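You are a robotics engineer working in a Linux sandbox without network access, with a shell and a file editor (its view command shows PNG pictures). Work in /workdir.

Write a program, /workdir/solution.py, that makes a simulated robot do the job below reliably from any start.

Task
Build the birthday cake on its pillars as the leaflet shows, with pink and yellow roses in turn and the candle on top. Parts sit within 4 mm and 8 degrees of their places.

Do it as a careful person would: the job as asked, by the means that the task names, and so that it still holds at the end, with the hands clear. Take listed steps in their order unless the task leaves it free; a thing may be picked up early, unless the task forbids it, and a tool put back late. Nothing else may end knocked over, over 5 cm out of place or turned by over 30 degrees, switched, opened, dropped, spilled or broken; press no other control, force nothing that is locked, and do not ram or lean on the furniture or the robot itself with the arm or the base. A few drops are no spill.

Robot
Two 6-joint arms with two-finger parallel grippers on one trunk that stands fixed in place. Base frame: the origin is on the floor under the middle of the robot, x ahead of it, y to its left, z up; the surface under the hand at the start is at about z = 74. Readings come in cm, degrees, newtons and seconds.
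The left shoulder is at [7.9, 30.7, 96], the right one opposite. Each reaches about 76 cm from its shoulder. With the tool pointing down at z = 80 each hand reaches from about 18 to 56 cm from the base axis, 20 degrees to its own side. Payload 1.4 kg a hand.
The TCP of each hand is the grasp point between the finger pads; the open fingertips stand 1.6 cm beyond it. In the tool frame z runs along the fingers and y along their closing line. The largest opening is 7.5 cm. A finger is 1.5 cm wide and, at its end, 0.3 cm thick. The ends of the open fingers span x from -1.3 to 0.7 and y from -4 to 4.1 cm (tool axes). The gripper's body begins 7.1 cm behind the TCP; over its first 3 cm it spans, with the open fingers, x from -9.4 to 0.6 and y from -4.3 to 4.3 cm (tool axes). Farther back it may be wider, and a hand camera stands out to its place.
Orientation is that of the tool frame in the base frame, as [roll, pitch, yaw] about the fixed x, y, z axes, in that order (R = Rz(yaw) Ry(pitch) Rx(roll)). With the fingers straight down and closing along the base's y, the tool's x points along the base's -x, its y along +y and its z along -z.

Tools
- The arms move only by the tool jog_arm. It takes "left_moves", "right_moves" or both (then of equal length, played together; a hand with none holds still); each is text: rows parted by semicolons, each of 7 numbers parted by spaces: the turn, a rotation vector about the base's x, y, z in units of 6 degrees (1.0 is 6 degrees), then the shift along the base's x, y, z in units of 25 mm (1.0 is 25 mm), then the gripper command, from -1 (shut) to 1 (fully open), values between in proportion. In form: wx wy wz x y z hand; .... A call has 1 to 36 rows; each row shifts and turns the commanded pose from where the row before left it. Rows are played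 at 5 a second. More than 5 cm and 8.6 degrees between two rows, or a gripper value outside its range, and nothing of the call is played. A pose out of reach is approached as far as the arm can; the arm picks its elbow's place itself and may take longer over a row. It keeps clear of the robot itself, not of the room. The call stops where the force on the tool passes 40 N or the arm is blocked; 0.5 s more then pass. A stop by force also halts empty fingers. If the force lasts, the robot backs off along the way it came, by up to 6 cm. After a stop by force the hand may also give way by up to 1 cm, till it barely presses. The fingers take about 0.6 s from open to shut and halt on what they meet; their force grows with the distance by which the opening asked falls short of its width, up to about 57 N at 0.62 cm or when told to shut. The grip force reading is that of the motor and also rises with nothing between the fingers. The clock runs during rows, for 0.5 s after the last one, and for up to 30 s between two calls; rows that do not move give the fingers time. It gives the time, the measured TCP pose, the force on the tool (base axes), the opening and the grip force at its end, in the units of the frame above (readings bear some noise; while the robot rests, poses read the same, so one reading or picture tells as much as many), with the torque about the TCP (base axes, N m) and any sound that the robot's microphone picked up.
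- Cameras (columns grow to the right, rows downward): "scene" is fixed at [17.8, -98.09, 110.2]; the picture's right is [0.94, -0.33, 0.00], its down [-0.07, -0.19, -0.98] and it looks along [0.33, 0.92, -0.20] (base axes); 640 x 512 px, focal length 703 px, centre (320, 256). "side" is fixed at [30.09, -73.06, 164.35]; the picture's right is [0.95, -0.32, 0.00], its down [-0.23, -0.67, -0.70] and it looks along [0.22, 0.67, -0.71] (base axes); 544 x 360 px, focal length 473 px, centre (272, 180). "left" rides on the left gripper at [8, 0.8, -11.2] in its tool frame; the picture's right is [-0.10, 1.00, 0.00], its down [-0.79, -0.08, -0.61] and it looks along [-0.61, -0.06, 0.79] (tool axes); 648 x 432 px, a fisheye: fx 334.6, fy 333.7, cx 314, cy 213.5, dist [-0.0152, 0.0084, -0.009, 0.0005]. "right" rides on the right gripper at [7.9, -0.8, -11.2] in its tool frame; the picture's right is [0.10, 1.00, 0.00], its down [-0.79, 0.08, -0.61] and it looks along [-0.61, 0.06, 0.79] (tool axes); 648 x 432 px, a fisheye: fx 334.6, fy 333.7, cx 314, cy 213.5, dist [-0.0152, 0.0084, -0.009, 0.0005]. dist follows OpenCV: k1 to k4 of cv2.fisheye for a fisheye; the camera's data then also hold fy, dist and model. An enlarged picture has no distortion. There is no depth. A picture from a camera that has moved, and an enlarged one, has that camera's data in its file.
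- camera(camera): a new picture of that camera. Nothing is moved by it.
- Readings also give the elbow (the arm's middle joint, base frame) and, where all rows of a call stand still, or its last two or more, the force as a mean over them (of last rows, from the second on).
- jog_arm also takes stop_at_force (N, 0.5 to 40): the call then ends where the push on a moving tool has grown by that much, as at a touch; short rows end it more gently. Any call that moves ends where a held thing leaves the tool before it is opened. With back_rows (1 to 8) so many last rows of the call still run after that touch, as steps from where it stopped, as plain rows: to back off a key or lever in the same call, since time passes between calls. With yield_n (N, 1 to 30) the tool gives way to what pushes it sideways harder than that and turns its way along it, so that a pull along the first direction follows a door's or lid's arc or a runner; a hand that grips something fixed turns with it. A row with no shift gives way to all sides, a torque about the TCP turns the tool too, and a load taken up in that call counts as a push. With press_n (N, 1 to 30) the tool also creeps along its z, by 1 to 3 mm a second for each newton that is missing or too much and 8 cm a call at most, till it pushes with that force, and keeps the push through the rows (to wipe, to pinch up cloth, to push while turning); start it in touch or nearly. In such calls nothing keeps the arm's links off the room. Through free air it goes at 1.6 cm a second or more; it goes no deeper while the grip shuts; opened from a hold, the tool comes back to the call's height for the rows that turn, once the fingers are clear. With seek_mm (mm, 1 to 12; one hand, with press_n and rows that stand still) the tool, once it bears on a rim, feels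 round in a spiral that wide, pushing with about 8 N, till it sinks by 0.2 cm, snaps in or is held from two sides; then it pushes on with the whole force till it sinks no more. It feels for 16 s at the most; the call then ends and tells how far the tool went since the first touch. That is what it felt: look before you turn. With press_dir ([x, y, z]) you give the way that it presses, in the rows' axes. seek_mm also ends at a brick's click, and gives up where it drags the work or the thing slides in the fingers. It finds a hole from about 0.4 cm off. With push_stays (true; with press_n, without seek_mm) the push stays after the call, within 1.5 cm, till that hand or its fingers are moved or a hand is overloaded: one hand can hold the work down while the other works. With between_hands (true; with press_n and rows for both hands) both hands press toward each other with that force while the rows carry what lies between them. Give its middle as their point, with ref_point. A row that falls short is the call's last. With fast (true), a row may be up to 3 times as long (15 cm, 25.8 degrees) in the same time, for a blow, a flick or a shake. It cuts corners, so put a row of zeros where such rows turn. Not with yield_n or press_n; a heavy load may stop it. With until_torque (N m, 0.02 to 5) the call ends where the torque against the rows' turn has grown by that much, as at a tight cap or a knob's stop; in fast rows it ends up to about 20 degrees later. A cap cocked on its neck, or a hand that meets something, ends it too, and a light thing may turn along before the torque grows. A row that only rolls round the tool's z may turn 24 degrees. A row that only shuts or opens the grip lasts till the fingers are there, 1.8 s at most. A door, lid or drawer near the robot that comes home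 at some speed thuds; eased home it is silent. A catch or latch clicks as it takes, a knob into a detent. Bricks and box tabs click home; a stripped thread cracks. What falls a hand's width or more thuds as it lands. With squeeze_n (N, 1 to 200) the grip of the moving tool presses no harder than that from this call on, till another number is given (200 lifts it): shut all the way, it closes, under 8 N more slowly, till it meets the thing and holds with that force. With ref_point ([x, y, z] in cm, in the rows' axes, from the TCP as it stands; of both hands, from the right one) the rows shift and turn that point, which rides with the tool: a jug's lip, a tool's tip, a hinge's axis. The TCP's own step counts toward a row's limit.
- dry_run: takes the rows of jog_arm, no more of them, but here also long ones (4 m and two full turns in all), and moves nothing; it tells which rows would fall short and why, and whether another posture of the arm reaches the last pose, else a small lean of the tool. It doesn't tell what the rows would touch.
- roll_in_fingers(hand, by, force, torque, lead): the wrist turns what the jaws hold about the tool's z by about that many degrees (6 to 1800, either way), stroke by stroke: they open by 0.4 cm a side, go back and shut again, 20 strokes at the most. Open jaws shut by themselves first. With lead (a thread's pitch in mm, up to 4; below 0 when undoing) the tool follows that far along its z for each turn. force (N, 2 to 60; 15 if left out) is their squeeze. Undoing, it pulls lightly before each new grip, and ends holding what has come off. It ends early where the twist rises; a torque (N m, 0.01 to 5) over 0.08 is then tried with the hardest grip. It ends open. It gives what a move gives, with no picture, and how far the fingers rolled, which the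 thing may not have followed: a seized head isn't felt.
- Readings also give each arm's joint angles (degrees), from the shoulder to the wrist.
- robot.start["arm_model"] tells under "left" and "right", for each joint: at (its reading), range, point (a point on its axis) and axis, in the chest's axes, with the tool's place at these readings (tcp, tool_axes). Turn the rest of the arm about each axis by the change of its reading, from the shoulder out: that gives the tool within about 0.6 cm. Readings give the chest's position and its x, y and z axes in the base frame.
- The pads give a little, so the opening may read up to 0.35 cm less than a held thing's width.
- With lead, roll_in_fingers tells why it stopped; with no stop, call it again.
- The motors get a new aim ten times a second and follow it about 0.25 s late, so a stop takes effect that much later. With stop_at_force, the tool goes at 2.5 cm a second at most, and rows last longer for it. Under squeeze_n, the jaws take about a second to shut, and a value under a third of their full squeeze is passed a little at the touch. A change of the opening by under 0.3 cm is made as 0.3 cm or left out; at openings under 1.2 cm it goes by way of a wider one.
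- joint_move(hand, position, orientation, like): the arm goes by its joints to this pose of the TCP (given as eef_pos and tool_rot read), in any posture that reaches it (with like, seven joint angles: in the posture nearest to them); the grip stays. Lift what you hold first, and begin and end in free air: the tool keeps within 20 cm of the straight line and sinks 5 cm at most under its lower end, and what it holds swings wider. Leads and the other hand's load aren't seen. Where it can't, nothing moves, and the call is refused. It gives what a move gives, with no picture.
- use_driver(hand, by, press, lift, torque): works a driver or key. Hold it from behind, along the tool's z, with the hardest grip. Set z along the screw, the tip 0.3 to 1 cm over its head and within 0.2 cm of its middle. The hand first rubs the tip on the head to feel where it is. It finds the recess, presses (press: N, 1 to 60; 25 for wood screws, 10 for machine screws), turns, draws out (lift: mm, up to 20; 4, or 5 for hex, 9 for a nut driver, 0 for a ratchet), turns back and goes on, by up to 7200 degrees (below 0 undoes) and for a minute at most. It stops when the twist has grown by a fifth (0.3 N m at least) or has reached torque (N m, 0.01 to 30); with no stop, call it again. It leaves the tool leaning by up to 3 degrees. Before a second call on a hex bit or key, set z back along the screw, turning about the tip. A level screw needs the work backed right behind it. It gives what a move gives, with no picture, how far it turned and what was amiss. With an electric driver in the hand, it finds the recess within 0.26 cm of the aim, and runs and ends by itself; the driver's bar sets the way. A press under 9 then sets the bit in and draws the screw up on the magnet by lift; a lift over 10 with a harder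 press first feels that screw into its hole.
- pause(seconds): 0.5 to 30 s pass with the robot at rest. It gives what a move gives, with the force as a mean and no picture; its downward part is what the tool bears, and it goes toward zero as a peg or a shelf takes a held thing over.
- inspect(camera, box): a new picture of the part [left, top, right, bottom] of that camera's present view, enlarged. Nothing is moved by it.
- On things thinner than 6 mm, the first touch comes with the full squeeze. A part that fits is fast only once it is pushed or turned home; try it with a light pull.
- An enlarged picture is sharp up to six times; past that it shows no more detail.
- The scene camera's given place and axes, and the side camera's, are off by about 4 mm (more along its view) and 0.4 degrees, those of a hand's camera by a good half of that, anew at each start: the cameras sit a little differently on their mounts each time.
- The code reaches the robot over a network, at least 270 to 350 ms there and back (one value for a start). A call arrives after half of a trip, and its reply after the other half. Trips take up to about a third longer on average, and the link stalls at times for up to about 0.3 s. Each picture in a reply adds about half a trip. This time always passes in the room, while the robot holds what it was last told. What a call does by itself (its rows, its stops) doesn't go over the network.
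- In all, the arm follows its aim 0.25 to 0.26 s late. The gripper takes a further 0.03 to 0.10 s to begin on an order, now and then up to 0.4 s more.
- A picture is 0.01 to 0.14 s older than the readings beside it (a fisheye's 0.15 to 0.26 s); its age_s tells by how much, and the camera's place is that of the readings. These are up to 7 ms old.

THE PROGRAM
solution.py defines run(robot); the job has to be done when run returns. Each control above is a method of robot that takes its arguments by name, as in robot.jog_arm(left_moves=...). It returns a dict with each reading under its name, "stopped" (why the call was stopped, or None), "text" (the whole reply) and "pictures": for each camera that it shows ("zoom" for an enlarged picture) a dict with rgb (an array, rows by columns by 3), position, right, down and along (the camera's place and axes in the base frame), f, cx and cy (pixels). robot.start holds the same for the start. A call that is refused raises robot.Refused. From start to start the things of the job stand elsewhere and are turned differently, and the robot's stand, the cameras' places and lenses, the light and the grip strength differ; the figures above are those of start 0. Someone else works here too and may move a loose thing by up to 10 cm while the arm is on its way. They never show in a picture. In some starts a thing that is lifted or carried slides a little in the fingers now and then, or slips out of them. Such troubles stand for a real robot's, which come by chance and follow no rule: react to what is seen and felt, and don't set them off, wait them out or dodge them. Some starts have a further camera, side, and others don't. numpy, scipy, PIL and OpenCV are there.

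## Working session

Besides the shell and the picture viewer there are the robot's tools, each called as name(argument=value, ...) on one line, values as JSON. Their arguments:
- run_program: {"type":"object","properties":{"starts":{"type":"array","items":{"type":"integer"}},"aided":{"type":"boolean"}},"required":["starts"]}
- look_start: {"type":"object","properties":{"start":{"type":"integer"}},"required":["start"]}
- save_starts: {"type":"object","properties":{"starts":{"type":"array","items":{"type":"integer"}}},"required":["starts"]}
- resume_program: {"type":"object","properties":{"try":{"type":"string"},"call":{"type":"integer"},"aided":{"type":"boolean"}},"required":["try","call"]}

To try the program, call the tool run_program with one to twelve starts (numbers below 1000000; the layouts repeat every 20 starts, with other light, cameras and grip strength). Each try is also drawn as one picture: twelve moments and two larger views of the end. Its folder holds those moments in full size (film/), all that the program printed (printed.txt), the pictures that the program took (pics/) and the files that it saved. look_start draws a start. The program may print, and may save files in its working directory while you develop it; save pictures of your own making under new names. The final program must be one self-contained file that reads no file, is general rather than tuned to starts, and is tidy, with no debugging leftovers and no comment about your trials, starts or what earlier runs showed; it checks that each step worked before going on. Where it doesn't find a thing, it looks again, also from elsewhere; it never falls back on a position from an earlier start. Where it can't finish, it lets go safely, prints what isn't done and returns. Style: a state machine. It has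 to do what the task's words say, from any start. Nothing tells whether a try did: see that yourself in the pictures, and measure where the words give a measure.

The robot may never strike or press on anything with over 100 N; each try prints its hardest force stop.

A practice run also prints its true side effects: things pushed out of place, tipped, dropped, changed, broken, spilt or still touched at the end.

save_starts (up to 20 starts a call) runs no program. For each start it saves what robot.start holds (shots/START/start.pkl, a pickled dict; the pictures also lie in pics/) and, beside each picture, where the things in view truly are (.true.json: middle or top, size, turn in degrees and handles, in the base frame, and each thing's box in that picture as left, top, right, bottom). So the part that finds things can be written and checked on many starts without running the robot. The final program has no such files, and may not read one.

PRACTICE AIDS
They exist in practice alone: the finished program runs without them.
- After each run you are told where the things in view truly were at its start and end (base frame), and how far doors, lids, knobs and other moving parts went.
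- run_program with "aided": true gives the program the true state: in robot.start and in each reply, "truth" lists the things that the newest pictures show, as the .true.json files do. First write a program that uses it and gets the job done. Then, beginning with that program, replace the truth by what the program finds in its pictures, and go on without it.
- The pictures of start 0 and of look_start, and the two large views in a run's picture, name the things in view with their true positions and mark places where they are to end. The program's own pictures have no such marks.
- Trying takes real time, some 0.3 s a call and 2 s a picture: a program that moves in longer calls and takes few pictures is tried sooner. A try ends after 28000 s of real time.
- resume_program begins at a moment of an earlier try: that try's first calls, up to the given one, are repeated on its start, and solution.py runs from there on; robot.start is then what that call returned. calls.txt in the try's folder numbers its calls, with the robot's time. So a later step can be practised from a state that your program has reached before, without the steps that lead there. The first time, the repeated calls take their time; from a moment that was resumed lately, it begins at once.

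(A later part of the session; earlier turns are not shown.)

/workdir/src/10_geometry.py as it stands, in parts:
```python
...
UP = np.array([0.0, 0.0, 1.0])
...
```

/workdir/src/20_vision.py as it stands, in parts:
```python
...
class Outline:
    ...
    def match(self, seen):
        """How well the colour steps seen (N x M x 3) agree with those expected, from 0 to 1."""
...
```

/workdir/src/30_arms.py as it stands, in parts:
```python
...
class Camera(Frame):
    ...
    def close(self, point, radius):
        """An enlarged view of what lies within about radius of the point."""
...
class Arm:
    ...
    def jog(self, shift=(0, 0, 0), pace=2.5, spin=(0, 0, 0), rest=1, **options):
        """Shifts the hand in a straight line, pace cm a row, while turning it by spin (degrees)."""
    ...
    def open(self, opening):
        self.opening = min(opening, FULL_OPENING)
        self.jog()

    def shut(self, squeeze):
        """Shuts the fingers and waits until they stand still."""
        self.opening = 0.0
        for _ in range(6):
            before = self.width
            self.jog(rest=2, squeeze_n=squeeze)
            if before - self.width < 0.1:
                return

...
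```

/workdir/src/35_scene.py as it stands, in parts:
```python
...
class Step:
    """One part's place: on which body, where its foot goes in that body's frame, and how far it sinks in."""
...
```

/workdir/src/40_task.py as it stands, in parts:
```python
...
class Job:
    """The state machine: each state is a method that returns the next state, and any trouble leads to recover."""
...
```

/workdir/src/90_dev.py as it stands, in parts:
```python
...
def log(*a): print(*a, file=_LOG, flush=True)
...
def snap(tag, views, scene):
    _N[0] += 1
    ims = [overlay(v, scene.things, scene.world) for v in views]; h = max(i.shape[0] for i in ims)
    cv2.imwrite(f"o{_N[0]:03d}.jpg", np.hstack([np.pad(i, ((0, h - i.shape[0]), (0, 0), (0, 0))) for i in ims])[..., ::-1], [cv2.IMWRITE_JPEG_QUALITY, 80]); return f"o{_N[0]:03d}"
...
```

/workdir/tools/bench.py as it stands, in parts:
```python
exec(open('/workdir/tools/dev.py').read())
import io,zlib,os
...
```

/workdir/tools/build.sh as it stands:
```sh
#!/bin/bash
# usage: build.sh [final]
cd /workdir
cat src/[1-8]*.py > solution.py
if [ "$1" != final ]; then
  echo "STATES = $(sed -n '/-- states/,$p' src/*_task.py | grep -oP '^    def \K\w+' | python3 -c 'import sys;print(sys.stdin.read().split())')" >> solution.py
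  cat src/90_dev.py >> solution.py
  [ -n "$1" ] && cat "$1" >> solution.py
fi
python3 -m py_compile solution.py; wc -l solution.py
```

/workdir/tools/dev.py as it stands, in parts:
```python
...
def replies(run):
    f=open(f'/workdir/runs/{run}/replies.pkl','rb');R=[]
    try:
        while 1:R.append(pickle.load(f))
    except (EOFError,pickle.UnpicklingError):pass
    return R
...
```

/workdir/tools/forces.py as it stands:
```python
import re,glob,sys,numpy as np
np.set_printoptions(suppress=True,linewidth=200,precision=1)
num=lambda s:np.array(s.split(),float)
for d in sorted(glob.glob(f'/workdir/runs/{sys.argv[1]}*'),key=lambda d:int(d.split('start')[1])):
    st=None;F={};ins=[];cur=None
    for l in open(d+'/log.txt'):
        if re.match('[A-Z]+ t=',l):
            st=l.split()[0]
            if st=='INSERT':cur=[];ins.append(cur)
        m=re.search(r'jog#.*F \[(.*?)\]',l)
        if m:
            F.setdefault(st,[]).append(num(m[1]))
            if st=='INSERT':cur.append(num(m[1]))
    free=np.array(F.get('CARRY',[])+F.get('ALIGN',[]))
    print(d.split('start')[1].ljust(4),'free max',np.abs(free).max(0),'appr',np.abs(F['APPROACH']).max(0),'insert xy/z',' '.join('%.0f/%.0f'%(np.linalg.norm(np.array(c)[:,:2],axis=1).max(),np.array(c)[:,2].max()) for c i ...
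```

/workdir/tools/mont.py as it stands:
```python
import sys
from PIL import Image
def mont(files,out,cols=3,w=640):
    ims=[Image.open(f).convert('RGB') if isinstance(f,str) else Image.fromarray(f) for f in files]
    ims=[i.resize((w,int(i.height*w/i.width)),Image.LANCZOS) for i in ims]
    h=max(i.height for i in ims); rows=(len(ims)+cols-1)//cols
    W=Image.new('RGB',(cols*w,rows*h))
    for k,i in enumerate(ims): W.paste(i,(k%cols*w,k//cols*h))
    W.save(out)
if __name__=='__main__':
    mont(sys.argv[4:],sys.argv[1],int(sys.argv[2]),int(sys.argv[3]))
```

run_program(starts=[6,19,17,101,102,104,105,107], aided=true)

```text
start 6: the program ran to its end; ended at 921 s after 581 calls; force stops 0; side effects: none; picture: runs/013_start6/film.png
truly, at the start (base frame, cm): cake pillar middle [65.3, 23.0, 80.4], turned -90.0 degrees; cake pillar middle [65.3, 29.0, 80.4], turned -90.0 degrees; cake pillar middle [65.3, -29.0, 80.4], turned -90.0 degrees; cake pillar middle [65.3, -23.0, 80.4], turned -90.0 degrees; pink sugar rose middle [45.3, 16.0, 76.8], turned -90.0 degrees; yellow sugar rose middle [45.3, 22.5, 76.8], turned -90.0 degrees; pink sugar rose middle [45.3, -22.5, 76.8], turned -90.0 degrees; yellow sugar rose middle [45.3, -16.0, 76.8], turned -90.0 degrees; pink sugar rose middle [45.3, 29.0, 76.8], turned -90.0 degrees; yellow sugar rose middle [45.3, -29.0, 76.8], turned -90.0 degrees; tier plate middle [55.3, 22.0, 77.5], turned -90.0 degrees; pink top tier middle [55.3, -19.0, 77.0], turned -90.0 degrees; blue candle middle [55.3, -29.0, 78.5], turned -90.0 degrees; iced cake middle [53.3, 0.0, 78.4], turned -90.0 degrees; blue work board middle [55.3, 0.0, 75.9], turned -90.0 degrees
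truly, at the end (base frame, cm): cake pillar middle [55.7, 2.4, 81.6], turned -126.0 degrees; cake pillar middle [50.9, 2.4, 81.6], turned -111.0 degrees; cake pillar middle [50.9, -2.4, 81.6], turned -83.0 degrees; cake pillar middle [55.7, -2.4, 81.6], turned -66.0 degrees; pink sugar rose middle [58.8, 3.1, 82.0], turned -71.0 degrees; yellow sugar rose middle [53.4, 6.2, 82.0], turned -129.0 degrees; pink sugar rose middle [53.3, -6.3, 82.0], turned -59.0 degrees; yellow sugar rose middle [58.8, -3.2, 82.0], turned -114.0 degrees; pink sugar rose middle [47.9, 3.1, 82.0], turned -102.0 degrees; yellow sugar rose middle [47.8, -3.2, 82.0], turned -82.0 degrees; tier plate middle [53.3, -0.1, 88.0], turned -90.0 degrees; pink top tier middle [53.4, -0.1, 89.1], turned -71.0 degrees; blue candle middle [53.4, -0.1, 93.1], turned -59.0 degrees; iced cake middle [53.3, 0.0, 78.4], turned -90.0 degrees; blue work board middle [55.3, 0.0, 75.9], turned -90.0 degrees
The cake is built.

start 19: the program ran to its end; ended at 843 s after 530 calls; force stops 0; side effects: none; picture: runs/013_start19/film.png
truly, at the start (base frame, cm): cake pillar middle [65.3, 23.0, 80.4], turned -90.0 degrees; cake pillar middle [65.3, 29.0, 80.4], turned -90.0 degrees; cake pillar middle [65.3, -29.0, 80.4], turned -90.0 degrees; cake pillar middle [65.3, -23.0, 80.4], turned -90.0 degrees; pink sugar rose middle [45.3, 16.0, 76.8], turned -90.0 degrees; yellow sugar rose middle [45.3, 22.5, 76.8], turned -90.0 degrees; pink sugar rose middle [45.3, -22.5, 76.8], turned -90.0 degrees; yellow sugar rose middle [45.3, -16.0, 76.8], turned -90.0 degrees; pink sugar rose middle [45.3, 29.0, 76.8], turned -90.0 degrees; yellow sugar rose middle [45.3, -29.0, 76.8],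 turned -90.0 degrees; tier plate middle [55.3, 22.0, 77.5], turned -90.0 degrees; pink top tier middle [55.3, -19.0, 77.0], turned -90.0 degrees; blue candle middle [55.3, -29.0, 78.5], turned -90.0 degrees; iced cake middle [53.3, 0.0, 78.4], turned -90.0 degrees; blue work board middle [55.3, 0.0, 75.9], turned -90.0 degrees
truly, at the end (base frame, cm): cake pillar middle [55.7, 2.4, 81.6], turned -123.0 degrees; cake pillar middle [50.8, 2.4, 81.6], turned -113.0 degrees; cake pillar middle [50.9, -2.4, 81.6], turned -72.0 degrees; cake pillar middle [55.7, -2.4, 81.6], turned -68.0 degrees; pink sugar rose middle [58.7, 3.2, 82.0], turned -67.0 degrees; yellow sugar rose middle [53.4, 6.2, 82.0], turned -125.0 degrees; pink sugar rose middle [53.3, -6.3, 82.0], turned -58.0 degrees; yellow sugar rose middle [58.7, -3.2, 82.0], turned -112.0 degrees; pink sugar rose middle [47.8, 3.1, 82.0], turned -103.0 degrees; yellow sugar rose middle [47.8, -3.2, 82.0], turned -77.0 degrees; tier plate middle [53.3, 0.0, 88.0], turned -90.0 degrees; pink top tier middle [53.3, 0.0, 89.1], turned -92.0 degrees; blue candle middle [53.3, 0.0, 93.1], turned -60.0 degrees; iced cake middle [53.3, 0.0, 78.4], turned -90.0 degrees; blue work board middle [55.3, 0.0, 75.9], turned -90.0 degrees
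The cake is built.

start 17: the program ran to its end; ended at 828 s after 520 calls; force stops 0; side effects: none; picture: runs/013_start17/film.png
truly, at the start (base frame, cm): cake pillar middle [65.3, 23.0, 80.4], turned -90.0 degrees; cake pillar middle [65.3, 29.0, 80.4], turned -90.0 degrees; cake pillar middle [65.3, -29.0, 80.4], turned -90.0 degrees; cake pillar middle [65.3, -23.0, 80.4], turned -90.0 degrees; pink sugar rose middle [45.3, 16.0, 76.8], turned -90.0 degrees; yellow sugar rose middle [45.3, 22.5, 76.8], turned -90.0 degrees; pink sugar rose middle [45.3, -22.5, 76.8], turned -90.0 degrees; yellow sugar rose middle [45.3, -16.0, 76.8], turned -90.0 degrees; pink sugar rose middle [45.3, 29.0, 76.8], turned -90.0 degrees; yellow sugar rose middle [45.3, -29.0, 76.8], turned -90.0 degrees; tier plate middle [55.3, 22.0, 77.5], turned -90.0 degrees; pink top tier middle [55.3, -19.0, 77.0], turned -90.0 degrees; blue candle middle [55.3, -29.0, 78.5], turned -90.0 degrees; iced cake middle [53.3, 0.0, 78.4], turned -90.0 degrees; blue work board middle [55.3, 0.0, 75.9], turned -90.0 degrees
truly, at the end (base frame, cm): cake pillar middle [55.7, 2.4, 81.6], turned -118.0 degrees; cake pillar middle [50.9, 2.3, 81.6], turned -103.0 degrees; cake pillar middle [50.9, -2.5, 81.6], turned -72.0 degrees; cake pillar middle [55.7, -2.4, 81.6], turned -54.0 degrees; pink sugar rose middle [58.8, 3.1, 82.0], turned -77.0 degrees; yellow sugar rose middle [53.3, 6.2, 82.0], turned -133.0 degrees; pink sugar rose middle [53.3, -6.3, 82.0], turned -57.0 degrees; yellow sugar rose middle [58.8, -3.1, 82.0], turned -112.0 degrees; pink sugar rose middle [47.9, 3.1, 82.0], turned -97.0 degrees; yellow sugar rose middle [47.9, -3.2, 82.0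], turned -77.0 degrees; tier plate middle [53.4, -0.1, 88.0], turned -90.0 degrees; pink top tier middle [53.4, -0.1, 89.1], turned -68.0 degrees; blue candle middle [53.5, -0.2, 93.1], turned -59.0 degrees; iced cake middle [53.3, 0.0, 78.4], turned -90.0 degrees; blue work board middle [55.3, 0.0, 75.9], turned -90.0 degrees
The cake is built.

start 101: the program ran to its end; ended at 827 s after 515 calls; force stops 0; side effects: none; picture: runs/013_start101/film.png
truly, at the start (base frame, cm): cake pillar middle [65.3, 23.0, 80.4], turned -90.0 degrees; cake pillar middle [65.3, 29.0, 80.4], turned -90.0 degrees; cake pillar middle [65.3, -29.0, 80.4], turned -90.0 degrees; cake pillar middle [65.3, -23.0, 80.4], turned -90.0 degrees; pink sugar rose middle [45.3, 16.0, 76.8], turned -90.0 degrees; yellow sugar rose middle [45.3, 22.5, 76.8], turned -90.0 degrees; pink sugar rose middle [45.3, -22.5, 76.8], turned -90.0 degrees; yellow sugar rose middle [45.3, -16.0, 76.8], turned -90.0 degrees; pink sugar rose middle [45.3, 29.0, 76.8], turned -90.0 degrees; yellow sugar rose middle [45.3, -29.0, 76.8], turned -90.0 degrees; tier plate middle [55.3, 22.0, 77.5], turned -90.0 degrees; pink top tier middle [55.3, -19.0, 77.0], turned -90.0 degrees; blue candle middle [55.3, -29.0, 78.5], turned -90.0 degrees
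truly, at the end (base frame, cm): cake pillar middle [55.7, 2.4, 81.6], turned -117.0 degrees; cake pillar middle [50.9, 2.4, 81.6], turned -111.0 degrees; cake pillar middle [50.9, -2.5, 81.6], turned -73.0 degrees; cake pillar middle [55.7, -2.4, 81.6], turned -55.0 degrees; pink sugar rose middle [58.8, 3.1, 82.0], turned -70.0 degrees; yellow sugar rose middle [53.3, 6.3, 82.0], turned -125.0 degrees; pink sugar rose middle [53.3, -6.4, 82.0], turned -57.0 degrees; yellow sugar rose middle [58.8, -3.1, 82.0], turned -114.0 degrees; pink sugar rose middle [47.9, 3.1, 82.0], turned -100.0 degrees; yellow sugar rose middle [47.9, -3.2, 82.0], turned -76.0 degrees; tier plate middle [53.4, 0.0, 88.0], turned -90.0 degrees; pink top tier middle [53.4, 0.0, 89.1], turned -84.0 degrees; blue candle middle [53.4, -0.1, 93.1], turned -59.0 degrees; iced cake middle [53.3, 0.0, 78.4], turned -90.0 degrees; blue work board middle [55.3, 0.0, 75.9], turned -90.0 degrees
The cake is built.

start 102: the program ran to its end; ended at 837 s after 518 calls; force stops 0; side effects: none; picture: runs/013_start102/film.png
truly, at the start (base frame, cm): cake pillar middle [65.3, 23.0, 80.4], turned -90.0 degrees; cake pillar middle [65.3, 29.0, 80.4], turned -90.0 degrees; cake pillar middle [65.3, -29.0, 80.4], turned -90.0 degrees; cake pillar middle [65.3, -23.0, 80.4], turned -90.0 degrees; pink sugar rose middle [45.3, 16.0, 76.8], turned -90.0 degrees; yellow sugar rose middle [45.3, 22.5, 76.8], turned -90.0 degrees; pink sugar rose middle [45.3, -22.5, 76.8], turned -90.0 degrees; yellow sugar rose middle [45.3, -16.0, 76.8], turned -90.0 degrees; pink sugar rose middle [45.3, 29.0, 76.8], turned -90.0 degrees; yellow sugar rose middle [45.3, -29.0, 76.8],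 turned -90.0 degrees; tier plate middle [55.3, 22.0, 77.5], turned -90.0 degrees; pink top tier middle [55.3, -19.0, 77.0], turned -90.0 degrees; blue candle middle [55.3, -29.0, 78.5], turned -90.0 degrees; iced cake middle [53.3, 0.0, 78.4], turned -90.0 degrees
truly, at the end (base frame, cm): cake pillar middle [55.7, 2.4, 81.6], turned -117.0 degrees; cake pillar middle [50.9, 2.4, 81.6], turned -103.0 degrees; cake pillar middle [50.9, -2.5, 81.6], turned -74.0 degrees; cake pillar middle [55.7, -2.4, 81.6], turned -55.0 degrees; pink sugar rose middle [58.7, 3.1, 82.0], turned -77.0 degrees; yellow sugar rose middle [53.4, 6.2, 82.0], turned -133.0 degrees; pink sugar rose middle [53.3, -6.3, 82.0], turned -57.0 degrees; yellow sugar rose middle [58.7, -3.1, 82.0], turned -110.0 degrees; pink sugar rose middle [47.8, 3.1, 82.0], turned -97.0 degrees; yellow sugar rose middle [47.9, -3.2, 82.0], turned -79.0 degrees; tier plate middle [53.4, 0.0, 88.0], turned -90.0 degrees; pink top tier middle [53.4, 0.0, 89.1], turned -89.0 degrees; blue candle middle [53.4, -0.1, 93.1], turned -59.0 degrees; iced cake middle [53.3, 0.0, 78.4], turned -90.0 degrees; blue work board middle [55.3, 0.0, 75.9], turned -90.0 degrees
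The cake is built.

start 104: the program ran to its end; ended at 815 s after 531 calls; force stops 0; side effects: none; picture: runs/013_start104/film.png
truly, at the start (base frame, cm): cake pillar middle [65.3, 23.0, 80.4], turned -90.0 degrees; cake pillar middle [65.3, 29.0, 80.4], turned -90.0 degrees; cake pillar middle [65.3, -29.0, 80.4], turned -90.0 degrees; cake pillar middle [65.3, -23.0, 80.4], turned -90.0 degrees; pink sugar rose middle [45.3, 16.0, 76.8], turned -90.0 degrees; yellow sugar rose middle [45.3, 22.5, 76.8], turned -90.0 degrees; pink sugar rose middle [45.3, -22.5, 76.8], turned -90.0 degrees; yellow sugar rose middle [45.3, -16.0, 76.8], turned -90.0 degrees; pink sugar rose middle [45.3, 29.0, 76.8], turned -90.0 degrees; yellow sugar rose middle [45.3, -29.0, 76.8], turned -90.0 degrees; tier plate middle [55.3, 22.0, 77.5], turned -90.0 degrees; pink top tier middle [55.3, -19.0, 77.0], turned -90.0 degrees; blue candle middle [55.3, -29.0, 78.5], turned -90.0 degrees; iced cake middle [53.3, 0.0, 78.4], turned -90.0 degrees; blue work board middle [55.3, 0.0, 75.9], turned -90.0 degrees
truly, at the end (base frame, cm): cake pillar middle [55.7, 2.4, 81.6], turned -122.0 degrees; cake pillar middle [50.9, 2.4, 81.6], turned -113.0 degrees; cake pillar middle [50.9, -2.4, 81.6], turned -74.0 degrees; cake pillar middle [55.7, -2.4, 81.6], turned -68.0 degrees; pink sugar rose middle [58.8, 3.1, 82.0], turned -68.0 degrees; yellow sugar rose middle [53.3, 6.3, 82.0], turned -131.0 degrees; pink sugar rose middle [53.3, -6.3, 82.0], turned -67.0 degrees; yellow sugar rose middle [58.8, -3.1, 82.0], turned -123.0 degrees; pink sugar rose middle [47.9, 3.1, 82.0], turned -101.0 degrees; yellow sugar rose middle [47.9, -3.1, 82.0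], turned -83.0 degrees; tier plate middle [53.4, -0.1, 88.0], turned -90.0 degrees; pink top tier middle [53.4, -0.1, 89.1], turned -81.0 degrees; blue candle middle [53.4, -0.2, 93.1], turned -61.0 degrees; iced cake middle [53.3, 0.0, 78.4], turned -90.0 degrees; blue work board middle [55.3, 0.0, 75.9], turned -90.0 degrees
The cake is built.

start 105: the program ran to its end; ended at 838 s after 531 calls; force stops 0; side effects: none; picture: runs/013_start105/film.png
truly, at the start (base frame, cm): cake pillar middle [65.3, 23.0, 80.4], turned -90.0 degrees; cake pillar middle [65.3, 29.0, 80.4], turned -90.0 degrees; cake pillar middle [65.3, -29.0, 80.4], turned -90.0 degrees; cake pillar middle [65.3, -23.0, 80.4], turned -90.0 degrees; pink sugar rose middle [45.3, 16.0, 76.8], turned -90.0 degrees; yellow sugar rose middle [45.3, 22.5, 76.8], turned -90.0 degrees; pink sugar rose middle [45.3, -22.5, 76.8], turned -90.0 degrees; yellow sugar rose middle [45.3, -16.0, 76.8], turned -90.0 degrees; pink sugar rose middle [45.3, 29.0, 76.8], turned -90.0 degrees; yellow sugar rose middle [45.3, -29.0, 76.8], turned -90.0 degrees; tier plate middle [55.3, 22.0, 77.5], turned -90.0 degrees; pink top tier middle [55.3, -19.0, 77.0], turned -90.0 degrees; blue candle middle [55.3, -29.0, 78.5], turned -90.0 degrees; iced cake middle [53.3, 0.0, 78.4], turned -90.0 degrees; blue work board middle [55.3, 0.0, 75.9], turned -90.0 degrees
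truly, at the end (base frame, cm): cake pillar middle [55.7, 2.4, 81.6], turned -123.0 degrees; cake pillar middle [50.9, 2.4, 81.6], turned -106.0 degrees; cake pillar middle [50.9, -2.4, 81.6], turned -72.0 degrees; cake pillar middle [55.7, -2.4, 81.6], turned -63.0 degrees; pink sugar rose middle [58.8, 3.1, 82.0], turned -67.0 degrees; yellow sugar rose middle [53.4, 6.3, 82.0], turned -121.0 degrees; pink sugar rose middle [53.3, -6.3, 82.0], turned -60.0 degrees; yellow sugar rose middle [58.8, -3.2, 82.0], turned -123.0 degrees; pink sugar rose middle [47.8, 3.1, 82.0], turned -97.0 degrees; yellow sugar rose middle [47.9, -3.2, 82.0], turned -77.0 degrees; tier plate middle [53.4, 0.0, 88.0], turned -91.0 degrees; pink top tier middle [53.4, 0.1, 89.1], turned -89.0 degrees; blue candle middle [53.5, 0.1, 93.1], turned -59.0 degrees; iced cake middle [53.3, 0.0, 78.4], turned -90.0 degrees
The cake is built.

start 107: the program ran to its end; ended at 857 s after 536 calls; force stops 0; side effects: none; picture: runs/013_start107/film.png
truly, at the start (base frame, cm): cake pillar middle [65.3, 23.0, 80.4], turned -90.0 degrees; cake pillar middle [65.3, 29.0, 80.4], turned -90.0 degrees; cake pillar middle [65.3, -29.0, 80.4], turned -90.0 degrees; cake pillar middle [65.3, -23.0, 80.4], turned -90.0 degrees; pink sugar rose middle [45.3, 16.0, 76.8], turned -90.0 degrees; yellow sugar rose middle [45.3, 22.5, 76.8], turned -90.0 degrees; pink sugar rose middle [45.3, -22.5, 76.8], turned -90.0 degrees; yellow sugar rose middle [45.3, -16.0, 76.8], turned -90.0 degrees; pink sugar rose middle [45.3, 29.0, 76.8], turned -90.0 degrees; yellow sugar rose middle [45.3, -29.0, 76.8], turned -90.0 degrees; tier plate middle [55.3, 22.0, 77.5], turned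 -90.0 degrees; pink top tier middle [55.3, -19.0, 77.0], turned -90.0 degrees; blue candle middle [55.3, -29.0, 78.5], turned -90.0 degrees; iced cake middle [53.3, 0.0, 78.4], turned -90.0 degrees; blue work board middle [55.3, 0.0, 75.9], turned -90.0 degrees
truly, at the end (base frame, cm): cake pillar middle [55.7, 2.4, 81.6], turned -115.0 degrees; cake pillar middle [50.9, 2.4, 81.6], turned -102.0 degrees; cake pillar middle [50.9, -2.4, 81.6], turned -81.0 degrees; cake pillar middle [55.7, -2.4, 81.6], turned -62.0 degrees; pink sugar rose middle [58.8, 3.1, 82.0], turned -161.0 degrees; yellow sugar rose middle [53.3, 6.3, 82.0], turned -125.0 degrees; pink sugar rose middle [53.4, -6.3, 82.0], turned -55.0 degrees; yellow sugar rose middle [58.8, -3.1, 82.0], turned -117.0 degrees; pink sugar rose middle [47.9, 3.2, 82.0], turned -104.0 degrees; yellow sugar rose middle [47.8, -3.2, 82.0], turned -82.0 degrees; tier plate middle [53.4, 0.1, 88.0], turned -90.0 degrees; pink top tier middle [53.5, 0.1, 89.1], turned -88.0 degrees; blue candle middle [53.6, 0.1, 93.1], turned -59.0 degrees; iced cake middle [53.3, 0.0, 78.4], turned -90.0 degrees; blue work board middle [55.3, 0.0, 75.9], turned -90.0 degrees
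The cake is built.
```

```bash
cd /workdir && cat > tools/margins.py <<'E'
import re,glob,collections,sys,numpy as np
np.set_printoptions(suppress=True,linewidth=200,precision=2)
D=collections.defaultdict(list);E=collections.defaultdict(list);H=collections.defaultdict(list);N=collections.Counter()
S={'pillar':6,'rose':1.6,'plate':.8,'tier':2.7,'candle':1.4}
for f in sorted(g for p in sys.argv[1:] for g in glob.glob(f'/workdir/runs/{p}*')):
    st=None;kind=None
    for l in open(f+'/log.txt'):
        m=re.match(r'([A-Z_]+) t=\S+ call=\S+ cpu=\S+ ?([a-z ]*)',l)
        if m: st=m[1];kind=(m[2].split() or [''])[-1];N[st]+=1
        m=re.match(r'\s+near (.+?) \[.*share ([\d.]+)/(\d+) spent ([\d.]+)',l)
        if m and 'UNSEEN' not in l: D[st,m[1].split()[-1]].append((float(m[2]),int(m[3]),float(m[4])))
        m=re.match(r'\s+measure off \[(.*?)\] lean ([\d.]+)',l)
        if m and st=='ENTER': v=np.array(m[1].split(),float);E[kind].append((np.hypot(*v[:2]),S[kind]-v[2],float(m[2]),v[0],v[1]))
        m=re.match(r'\s+hand . err.*sup ([\d.]+) (\d+)',l)
        if m:H[st].append((float(m[1]),int(m[2])))
        if 'TROUBLE' in l or 'UNSEEN' in l or l.startswith('BACK_OUT'):print(f[14:],st,l.strip()[:140])
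for k,v in sorted(D.items()):
    v=np.array(v);print(*k,len(v),'share',np.percentile(v[:,0],[0,10,50]),'n',v[:,1].min(),'spent',np.percentile(v[:,2],[50,90,100]))
for k,v in E.items():
    v=np.array(v);print('enter',k,'off',np.percentile(v[:,0],[50,100]),'mean',v[:,3:].mean(0),'depth',np.percentile(v[:,1],[0,50,100]),'lean',np.percentile(v[:,2],[50,100]))
for k,v in H.items():
    v=np.array(v);print('hand',k,np.percentile(v[:,0],[0,2,10,50]),v[:,1].min())
print(dict(N))
E
python tools/margins.py 013; sed -i "s/if st=='INSERT':cur=\[\]/if st=='ENTER':cur=[]/; s/if st=='INSERT':cur.append/if st in('ENTER','INSERT'):cur.append/; s/'\[A-Z\]+ t='/'[A-Z_]+ t='/" tools/forces.py; python tools/forces.py 013
```

```text
013_start6 BACK_OUT BACK_OUT t=675.6 call=423 cpu=114 yellow rose [ 0.   6.3 -1.6] left bearing -52 tilt 37
ALIGN candle 17 share [0.83 0.85 0.92] n 123.0 spent [0.3  0.64 0.7 ]
ALIGN pillar 76 share [0.75 0.85 0.94] n 165.0 spent [0.5 0.9 1.3]
ALIGN plate 16 share [0.94 0.95 0.96] n 286.0 spent [0.3  0.55 0.6 ]
ALIGN rose 105 share [0.81 0.89 0.93] n 31.0 spent [0.4  0.66 1.8 ]
ALIGN tier 22 share [0.82 0.83 0.86] n 173.0 spent [1.2 1.9 2.2]
APPROACH candle 16 share [0.95 0.96 0.98] n 46.0 spent [0.25 0.3  0.3 ]
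APPROACH pillar 64 share [0.62 0.79 0.94] n 47.0 spent [0.3 0.7 1. ]
APPROACH plate 16 share [0.92 0.95 0.96] n 105.0 spent [0.3 0.4 0.5]
APPROACH rose 96 share [0.89 0.93 0.97] n 27.0 spent [0.5 0.9 1. ]
APPROACH tier 16 share [0.96 0.97 0.99] n 56.0 spent [0.5 0.7 1. ]
CHECK candle 8 share [0.96 0.97 0.99] n 135.0 spent [0.15 0.23 0.3 ]
CHECK pillar 32 share [0.85 0.87 0.93] n 105.0 spent [0.2 0.4 0.4]
CHECK plate 8 share [0.95 0.96 0.96] n 206.0 spent [0.2  0.33 0.4 ]
CHECK rose 48 share [0.91 0.93 0.97] n 30.0 spent [0.6  0.83 1.2 ]
CHECK tier 8 share [0.99 0.99 0.99] n 150.0 spent [0.1 0.2 0.2]
ENTER candle 8 share [0.9  0.92 0.96] n 105.0 spent [0.3  0.53 0.6 ]
ENTER pillar 32 share [0.84 0.88 0.93] n 139.0 spent [0.5 0.8 1. ]
ENTER plate 8 share [0.93 0.94 0.95] n 264.0 spent [0.4 0.5 0.5]
ENTER rose 49 share [0.82 0.86 0.93] n 20.0 spent [0.4 0.6 1.9]
ENTER tier 8 share [0.85 0.85 0.86] n 173.0 spent [1.   2.48 2.9 ]
GRIP candle 8 share [0.86 0.89 0.94] n 85.0 spent [0.4  0.73 0.8 ]
GRIP pillar 32 share [0.74 0.88 0.99] n 135.0 spent [0.6  1.38 1.7 ]
GRIP plate 8 share [0.95 0.95 0.97] n 252.0 spent [0.25 0.3  0.3 ]
GRIP rose 48 share [0.85 0.9  0.97] n 58.0 spent [0.85 1.1  1.1 ]
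GRIP tier 8 share [0.87 0.87 0.9 ] n 105.0 spent [1.3  1.46 1.6 ]
enter pillar off [0.05 0.09] mean [0.01 0.01] depth [0.37 0.58 0.86] lean [0.3 0.9]
enter rose off [0.05 0.14] mean [ 0.01 -0.  ] depth [0.21 0.59 1.02] lean [1.2 9. ]
enter plate off [0.05 0.08] mean [-0. -0.] depth [0.5  0.56 0.63] lean [0.2 0.3]
enter tier off [0.06 0.19] mean [-0.    0.01] depth [0.46 0.51 0.57] lean [0.45 2.7 ]
enter candle off [0.06 0.09] mean [-0.01 -0.03] depth [0.49 0.64 0.84] lean [0.3 0.8]
hand SURVEY [0.76 0.76 0.76 0.78] 328.0
hand APPROACH [0.87 0.89 0.91 0.94] 210.0
hand ALIGN [0.66 0.87 0.9  0.93] 526.0
hand ENTER [0.85 0.88 0.89 0.93] 599.0
hand CHECK [0.85 0.89 0.9  0.93] 189.0
{'SURVEY': 8, 'CHOOSE': 112, 'APPROACH': 104, 'GRIP': 104, 'CARRY': 104, 'ALIGN': 105, 'ENTER': 105, 'INSERT': 104, 'RELEASE': 104, 'CHECK': 104, 'FINISH': 8, 'REPORT': 8, 'BACK_OUT': 1}
6    free max [3.  2.8 2. ] appr [2.9 1.1 1.6] insert xy/z 1/2 1/1 2/0 1/1 2/0 2/0 1/1 2/0 1/1 3/2 3/2 1/0 1/2 1/1
17   free max [3.1 2.2 2.1] appr [3.9 1.2 1.8] insert xy/z 2/1 1/1 1/1 1/1 1/1 1/0 3/1 1/1 1/3 1/0 1/2 4/2 2/2
19   free max [3.3 2.4 1.9] appr [3.1 1.4 1.9] insert xy/z 1/0 1/1 2/2 2/2 2/1 1/1 1/1 1/1 1/2 1/1 2/0 2/1 2/1
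101  free max [2.7 2.2 2. ] appr [2.9 1.4 1.9] insert xy/z 2/1 1/1 2/1 3/1 2/1 1/1 1/1 2/1 4/3 1/1 2/1 1/0 2/1
102  free max [2.4 2.2 2.1] appr [2.9 1.2 1.5] insert xy/z 2/1 2/1 3/0 2/1 1/1 1/1 2/0 2/1 1/2 1/1 2/2 3/2 1/0
104  free max [3.8 2.5 2.6] appr [3.2 1.4 1.6] insert xy/z 1/2 3/2 1/1 2/2 2/1 1/0 1/0 2/1 1/1 2/1 3/2 2/-0 1/1
105  free max [3.4 1.8 1.5] appr [3.  1.3 1.8] insert xy/z 2/2 1/2 2/1 3/1 1/1 1/1 1/1 1/1 1/2 1/2 1/3 1/2 1/0
107  free max [3.6 2.7 2.3] appr [3.5 1.2 1.6] insert xy/z 4/1 3/1 2/0 4/0 2/1 1/0 2/3 1/1 1/1 2/1 1/1 2/2 2/2
```

View /workdir/runs/013_start107/film.png

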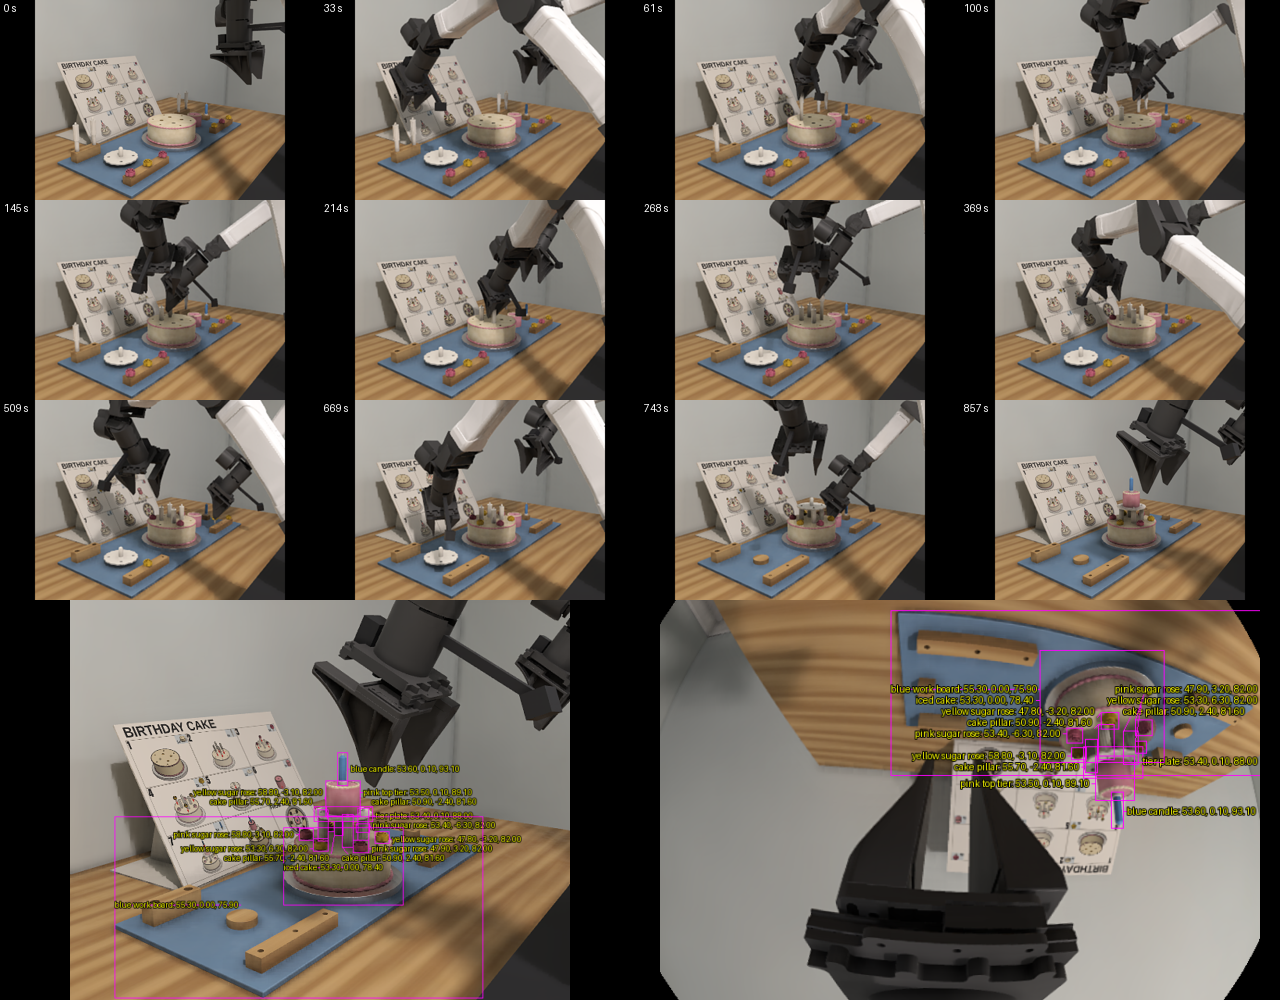

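```bash
cd /workdir && grep -B26 -A22 "^BACK_OUT" runs/013_start6/log.txt | grep -v "hand . err" | cut -c1-200; grep -H "sup 0.6[0-9]" runs/013*/log.txt; grep -h "^ENTER.*5.5  3.1 -1.6\|^ENTER.*5.5 -3.2" runs/013*/log.txt | grep -v "\[-5" | cut -d' ' -f5-; grep -H "near top tier.*spent 2" runs/013*/log.txt
```

```text
    near yellow rose [45.27 22.77 78.76] lean 2.4 share 1.00/69 spent 1.0  est-true [0.   0.28 0.56] tilt 0 yaw -90.0 o071
CARRY t=651.1 call=404 cpu=108 yellow rose [ 0.   6.3 -1.6] left bearing -11 tilt 35
      jog#405 l hand [45.01 22.81 85.65] miss [ 0.04  0.01 -0.07] F [ 0.   0.4 -0.9] w 2.16
      jog#406 l hand [53.69  6.71 87.73] miss [0.15 0.13 0.28] F [-1.8  0.5  0.5] w 2.16
ALIGN t=656.7 call=406 cpu=108 yellow rose [ 0.   6.3 -1.6] left bearing -51 tilt 33
    near yellow rose [54.11  6.79 84.05] lean 1.1 share 0.96/83 spent 0.4  est-true [0.34 0.2  0.35] tilt 2 yaw -130.0 o072
    measure off [0.45 0.3  3.24] lean 1.0 yaw -39.8 local [1.63 0.02 3.23] cake [53.64  0.19 82.4 ] -0.2 ['1.00/56', '0.84/25'] est-true [0.33 0.2  0.35] tilt 2 yaw -130.0
      jog#410 l hand [53.25  6.79 86.22] miss [-0.13 -0.01 -0.18] F [ 1.4 -0.6  0.9] w 2.16
      jog#411 l hand [53.39  6.77 86.41] miss [ 0.04 -0.02  0.08] F [-0.1  0.6 -1.4] w 2.16
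    near yellow rose [53.62  6.54 82.77] lean 2.2 share 0.97/88 spent 0.6  est-true [0.35 0.19 0.37] tilt 2 yaw -131.0 o073
    measure off [-0.04  0.09  1.96] lean 2.6 yaw -40.8 local [1.7  0.03 3.19] cake [53.64  0.18 82.41] -0.2 ['0.97/62', '0.93/29'] est-true [0.36 0.21 0.37] tilt 2 yaw -131.0
      jog#415 l hand [53.26  6.88 86.28] miss [-0.08  0.03 -0.11] F [ 1.4 -0.7 -0.7] w 2.16
      jog#416 l hand [53.33  6.83 86.36] miss [ 0.03 -0.02  0.01] F [-0.4 -0.1 -1.3] w 2.16
ENTER t=669.5 call=416 cpu=112 yellow rose [ 0.   6.3 -1.6] left bearing -51 tilt 36
      jog#417 l hand [53.34  6.82 86.19] miss [ 0.01 -0.01  0.18] F [-1.1  0.3 -1. ] w 2.16
      jog#418 l hand [53.42  6.79 85.89] miss [ 0.09 -0.04  0.05] F [ 0.3 -0.5  0.6] w 2.16
      jog#419 l hand [53.53  6.65 85.69] miss [ 0.16 -0.17  0.15] F [-2.9  1.2  2.2] w 2.16
      jog#420 l hand [53.56  6.61 85.43] miss [ 0.08 -0.09  0.09] F [0.  1.3 1.3] w 2.16
    near yellow rose [53.59  6.41 82.19] lean 9.5 share 0.95/92 spent 1.9  est-true [0.35 0.2  0.36] tilt 9 yaw -130.0 o074
    measure off [-0.06 -0.08  1.39] lean 9.0 yaw -40.9 local [1.88 0.01 2.73] cake [53.65  0.18 82.4 ] -0.1 ['0.97/60', '0.90/31'] est-true [0.35 0.19 0.37] tilt 9 yaw -130.0
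BACK_OUT t=675.6 call=423 cpu=114 yellow rose [ 0.   6.3 -1.6] left bearing -52 tilt 37
      jog#424 l hand [53.18  6.67 85.96] miss [-0.32  0.2  -0.56] F [ 0.8  1.1 -0.9] w 2.16
      jog#425 l hand [53.41  6.55 86.44] miss [ 0.04 -0.    0.14] F [-0.6  0.3  0. ] w 2.16
ALIGN t=682.3 call=425 cpu=114 yellow rose [ 0.   6.3 -1.6] left bearing -52 tilt 36
    near yellow rose [53.53  6.44 83.01] lean 8.0 share 0.95/79 spent 1.6  est-true [0.36 0.17 0.4 ] tilt 9 yaw -130.0 o075
    measure off [-0.15 -0.02  2.22] lean 8.1 yaw -41.0 local [1.82 0.01 2.78] cake [53.64  0.19 82.41] -0.1 ['0.98/56', '0.83/23'] est-true [0.34 0.19 0.41] tilt 9 yaw -130.0
      jog#429 l hand [53.22  7.04 85.96] miss [-0.04  0.07 -0.12] F [ 0.8 -0.8 -0.2] w 2.16
      jog#430 l hand [53.26  6.99 86.01] miss [-0.    0.01 -0.02] F [0.1 0.3 0.2] w 2.16
    near yellow rose [53.6   6.51 82.63] lean 2.0 share 0.98/82 spent 1.8  est-true [0.33 0.17 0.33] tilt 2 yaw -129.0 o076
    measure off [-0.08  0.04  1.84] lean 2.2 yaw -40.5 local [1.87 0.02 2.75] cake [53.65  0.19 82.4 ] -0.1 ['0.98/56', '0.92/25'] est-true [0.33 0.19 0.33] tilt 2 yaw -129.0
      jog#434 l hand [53.24  7.08 86.1 ] miss [0.01 0.08 0.04] F [ 2.2 -0.5  0. ] w 2.16
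      jog#435 l hand [53.2   7.04 86.06] miss [-0.03  0.01 -0.02] F [ 0.2 -0.2  0.1] w 2.16
ENTER t=694.7 call=435 cpu=119 yellow rose [ 0.   6.3 -1.6] left bearing -51 tilt 46
      jog#436 l hand [53.27  6.96 85.9 ] miss [ 0.06 -0.06  0.19] F [-0.8 -0.3  0.8] w 2.16
      jog#437 l hand [53.23  6.98 85.46] miss [-0.01 -0.   -0.09] F [-2.3  1.3  0.3] w 2.16
      jog#438 l hand [53.24  6.97 85.12] miss [ 0.02 -0.02  0.01] F [ 0.2  0.  -0.1] w 2.16
    near yellow rose [53.72  6.47 81.89] lean 1.0 share 0.91/82 spent 1.8  est-true [0.3  0.18 0.39] tilt 1 yaw -129.0 o077
runs/013_start6/log.txt:    hand r err [ 0.33 -0.52 -0.67] [ 1.03  3.47 -0.96] sup 0.66 861
pink rose [ 5.5  3.1 -1.6] left bearing 6 tilt 44
yellow rose [ 5.5 -3.2 -1.6] right bearing -6 tilt 43
pink rose [ 5.5  3.1 -1.6] left bearing 8 tilt 44
yellow rose [ 5.5 -3.2 -1.6] right bearing -6 tilt 44
pink rose [ 5.5  3.1 -1.6] left bearing 9 tilt 44
yellow rose [ 5.5 -3.2 -1.6] right bearing -8 tilt 38
pink rose [ 5.5  3.1 -1.6] left bearing 8 tilt 39
yellow rose [ 5.5 -3.2 -1.6] right bearing -8 tilt 44
pink rose [ 5.5  3.1 -1.6] left bearing -82 tilt 49
yellow rose [ 5.5 -3.2 -1.6] right bearing -8 tilt 39
pink rose [ 5.5  3.1 -1.6] left bearing 8 tilt 42
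yellow rose [ 5.5 -3.2 -1.6] right bearing -4 tilt 44
pink rose [ 5.5  3.1 -1.6] left bearing 8 tilt 44
yellow rose [ 5.5 -3.2 -1.6] right bearing -8 tilt 44
pink rose [ 5.5  3.1 -1.6] left bearing 8 tilt 44
yellow rose [ 5.5 -3.2 -1.6] right bearing -6 tilt 39
runs/013_start101/log.txt:    near top tier [53.23 -0.22 90.8 ] lean 3.3 share 0.88/179 spent 2.2  est-true [ 0.46 -0.23 -0.26] tilt 3 yaw -83.0 o083
runs/013_start105/log.txt:    near top tier [53.62  0.38 89.85] lean 2.0 share 0.83/179 spent 2.1  est-true [ 0.35  0.21 -0.1 ] tilt 1 yaw -88.0 o087
runs/013_start105/log.txt:    near top tier [53.69  0.31 89.05] lean 3.0 share 0.85/178 spent 2.9  est-true [ 0.32  0.2  -0.11] tilt 1 yaw -88.0 o088
runs/013_start6/log.txt:    near top tier [53.65  0.26 89.55] lean 0.7 share 0.85/177 spent 2.3  est-true [0.27 0.34 0.5 ] tilt 1 yaw -71.0 o093
```

```bash
cd /workdir && cp -r src /tmp/src_013 && cat > /tmp/x_squeeze.py <<'E'

_steps = leaflet_steps
def leaflet_steps():
    return [Step("top tier", "cake", (0, 0, 0), 1.0), _steps()[5], Step("candle", "cake", (0, 0, 0), 1.0)]
def grip(self):
    arm, part = self.arm, self.part
    out = []
    for n in (2, 3, 4, 5, 6, 2, 8, 10, 2, 15, 20, 2, 40, 2):
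        arm.open(part.kind.width + 1)
        arm.shut(n)
        r = self.robot.pause(seconds=1.5)
        out.append(f"{n}N:{r[arm.name + '_gripper_width']}/{r[arm.name + '_grasp_force']}")
        if n in (4, 40): snap("x", [arm.camera.close(part.position + 2 * UP, 6)], self.scene)
    print(part.name, *out)
    arm.open(part.kind.width + 1.5)
    snap("x", [arm.camera.close(part.position + 2 * UP, 6)], self.scene)
    arm.jog(part.clear, 0.8)
    self.step.part = part
    return self.choose
Job.grip = grip
E
tools/build.sh /tmp/x_squeeze.py
```

```text
1482 solution.py
```

run_program(starts=[0], aided=true)

```text
start 0: the program ran to its end; ended at 427 s after 231 calls; force stops 0; side effects: cake tier broken; picture: runs/014_start0/film.png
truly, at the start (base frame, cm): cake pillar middle [65.3, 23.0, 80.4], turned -90.0 degrees; cake pillar middle [65.3, 29.0, 80.4], turned -90.0 degrees; cake pillar middle [65.3, -29.0, 80.4], turned -90.0 degrees; cake pillar middle [65.3, -23.0, 80.4], turned -90.0 degrees; pink sugar rose middle [45.3, 16.0, 76.8], turned -90.0 degrees; yellow sugar rose middle [45.3, 22.5, 76.8], turned -90.0 degrees; pink sugar rose middle [45.3, -22.5, 76.8], turned -90.0 degrees; yellow sugar rose middle [45.3, -16.0, 76.8], turned -90.0 degrees; pink sugar rose middle [45.3, 29.0, 76.8], turned -90.0 degrees; yellow sugar rose middle [45.3, -29.0, 76.8], turned -90.0 degrees; tier plate middle [55.3, 22.0, 77.5], turned -90.0 degrees; pink top tier middle [55.3, -19.0, 77.0], turned -90.0 degrees; blue candle middle [55.3, -29.0, 78.5], turned -90.0 degrees
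truly, at the end (base frame, cm): cake pillar middle [65.3, 23.0, 80.4], turned -90.0 degrees; cake pillar middle [65.3, 29.0, 80.4], turned -90.0 degrees; cake pillar middle [65.3, -29.0, 80.4], turned -90.0 degrees; cake pillar middle [65.3, -23.0, 80.4], turned -90.0 degrees; pink sugar rose middle [45.3, 15.9, 76.8], turned -91.0 degrees; yellow sugar rose middle [45.3, 22.5, 76.8], turned -90.0 degrees; pink sugar rose middle [45.3, -22.5, 76.8], turned -90.0 degrees; yellow sugar rose middle [45.3, -16.0, 76.8], turned -90.0 degrees; pink sugar rose middle [45.3, 29.0, 76.8], turned -90.0 degrees; yellow sugar rose middle [45.3, -29.0, 76.8], turned -90.0 degrees; tier plate middle [55.3, 22.0, 77.5], turned -90.0 degrees; pink top tier middle [55.3, -19.1, 77.0], turned -92.0 degrees; blue candle middle [55.4, -29.0, 78.5], turned -90.0 degrees; iced cake middle [53.3, 0.0, 78.4], turned -90.0 degrees; blue work board middle [55.3, 0.0, 75.9], turned -90.0 degrees
top tier 2N:5.24/6.2 3N:5.28/6.2 4N:5.24/6.2 5N:5.24/5.7 6N:5.2/7.7 2N:5.24/5.8 8N:5.24/5.8 10N:5.16/10.6 2N:5.36/1.3 15N:5.16/10.1 20N:5.08/16.2 2N:5.2/6.2 40N:4.48/30.3 2N:4.84/1.7
pink rose 2N:2.2/5.7 3N:2.2/6.1 4N:2.16/6.5 5N:2.16/6.4 6N:2.2/6.4 2N:2.2/5.7 8N:2.2/5.8 10N:2.16/11.4 2N:2.2/6.4 15N:2.16/14.2 20N:2.16/17.1 2N:2.2/6.2 40N:2.12/34.9 2N:2.2/6.2
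approach: the top tier is not where it was
candle 2N:1.16/3.2 3N:1.12/18.7 4N:1.12/8.3 5N:1.12/7.9 6N:1.12/6.3 2N:1.16/5.5 8N:1.12/19.5 10N:1.12/7.3 2N:1.12/6.3 15N:1.12/22.9 20N:1.12/24.6 2N:1.16/5.9 40N:1.12/34.1 2N:1.12/6.7
The cake is built.
```

```bash
cd /workdir && cat > /tmp/t3.py <<'E'
import warnings;warnings.simplefilter('ignore')
exec(open('/workdir/tools/dev.py').read())
import os
for d in sorted(glob.glob('/workdir/runs/01[023]*')+glob.glob('/workdir/runs/009*')):
    if not os.path.exists(d+'/replies.pkl'):continue
    R=replies(os.path.basename(d));o=[];ro=[];last=None
    for n,kw,r in R:
        if n!='jog_arm':continue
        a='left' if 'left_moves' in kw else 'right'
        if 'squeeze_n' in kw:last=kw['squeeze_n']
        if float(kw[a+'_moves'].split()[-1])==-1:
            if last==4 and r[a+'_gripper_width']>5:o.append((r[a+'_gripper_width'],r[a+'_grasp_force']))
            if 'squeeze_n' in kw and 2<r[a+'_gripper_width']<2.4: ro.append(r[a+'_grasp_force'])
    if o:o=np.array(o);print(d[14:],'tier w',o[:,0].min(),o[:,0].max(),'F',np.median(o[:,1]).round(1),o[:,1].max(),'rose',np.round(ro[1::2]))
E
python /tmp/t3.py
```

```text
010_start0 tier w 5.24 5.24 F 6.2 6.5 rose [12.  8.  6.]
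010_start10 tier w 5.34 5.34 F 2.6 3.2 rose [10. 10. 14.]
010_start13 tier w 5.17 5.17 F 7.2 7.6 rose [11. 11. 13.]
010_start14 tier w 5.22 5.22 F 5.7 6.4 rose [13.  7.  6.]
010_start15 tier w 5.32 5.32 F 2.7 3.0 rose [12.  9. 11.]
010_start16 tier w 5.46 5.46 F 3.0 3.5 rose [11. 12. 13.]
010_start17 tier w 5.23 5.23 F 6.8 7.5 rose [12. 11.  8.]
010_start18 tier w 5.2 5.24 F 5.8 6.2 rose [10. 11. 11.]
010_start19 tier w 5.23 5.23 F 7.0 7.5 rose [12. 14. 12.]
010_start3 tier w 5.24 5.24 F 5.7 6.1 rose [11. 11.  7.]
010_start30 tier w 5.25 5.25 F 6.4 6.9 rose [10. 10. 13.]
010_start6 tier w 5.24 5.24 F 5.4 6.3 rose [13. 14. 11.]
012_start0 tier w 5.24 5.24 F 6.5 7.1 rose [12. 12. 13. 14. 13. 12.]
012_start16 tier w 5.24 5.24 F 5.5 6.2 rose [ 7. 11.  9. 13.  8.  9.]
012_start3 tier w 5.39 5.46 F 3.2 5.7 rose [ 9. 12. 10. 11. 11. 14.]
013_start101 tier w 5.26 5.26 F 5.5 5.9 rose [12.  9. 10. 13. 12. 12.]
013_start102 tier w 5.25 5.25 F 6.4 6.8 rose [13. 11. 14. 11. 13.  8.]
013_start104 tier w 5.32 5.32 F 3.4 3.7 rose [12.  9. 12. 10. 10.  9.]
013_start105 tier w 5.17 5.17 F 7.7 8.3 rose [ 9. 10.  9. 13. 11. 14.]
013_start107 tier w 5.22 5.24 F 6.0 7.0 rose [11. 11.  9.  9.  9.  6.]
013_start17 tier w 5.23 5.23 F 7.2 7.8 rose [12. 11. 14. 12. 13. 11.]
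013_start19 tier w 5.23 5.23 F 5.9 6.4 rose [ 8. 12. 10. 15. 13. 12.]
013_start6 tier w 5.21 5.24 F 5.7 6.3 rose [11. 12. 10. 12. 12. 12.]
```

```bash
cd /workdir && cat > /tmp/x_squeeze.py <<'E'

def leaflet_steps():
    return [Step("top tier", "cake", (0, 0, 0), 1.0)]
def grip(self):
    arm, part = self.arm, self.part
    def rd(tag):
        r = [self.robot.pause(seconds=0.5) for _ in range(2)]
        out.append(f"{tag}:{r[1][arm.name + '_gripper_width']}/{np.mean([x[arm.name + '_grasp_force'] for x in r]):.1f}")
    out = []
    for w in (5.8, 5.5, 5.4, 5.35, 5.3, 5.3, 5.25, 5.25, 5.2, 5.2):
        arm.open(7.5); arm.opening = w; arm.jog(rest=3, squeeze_n=4); rd(w)
    print("ask", *out); out = []
    for w in (6.0, 5.8, 5.7, 5.6, 5.5, 5.4, 5.3):
        arm.open(7.5); arm.opening = w; arm.jog(rest=2, squeeze_n=4); arm.shut(4); rd(w)
    print("from", *out)
    arm.open(part.kind.width + 1.5)
    arm.jog(part.clear, 0.8)
    return None
Job.grip = grip
E
tools/build.sh /tmp/x_squeeze.py
```

```text
1481 solution.py
```

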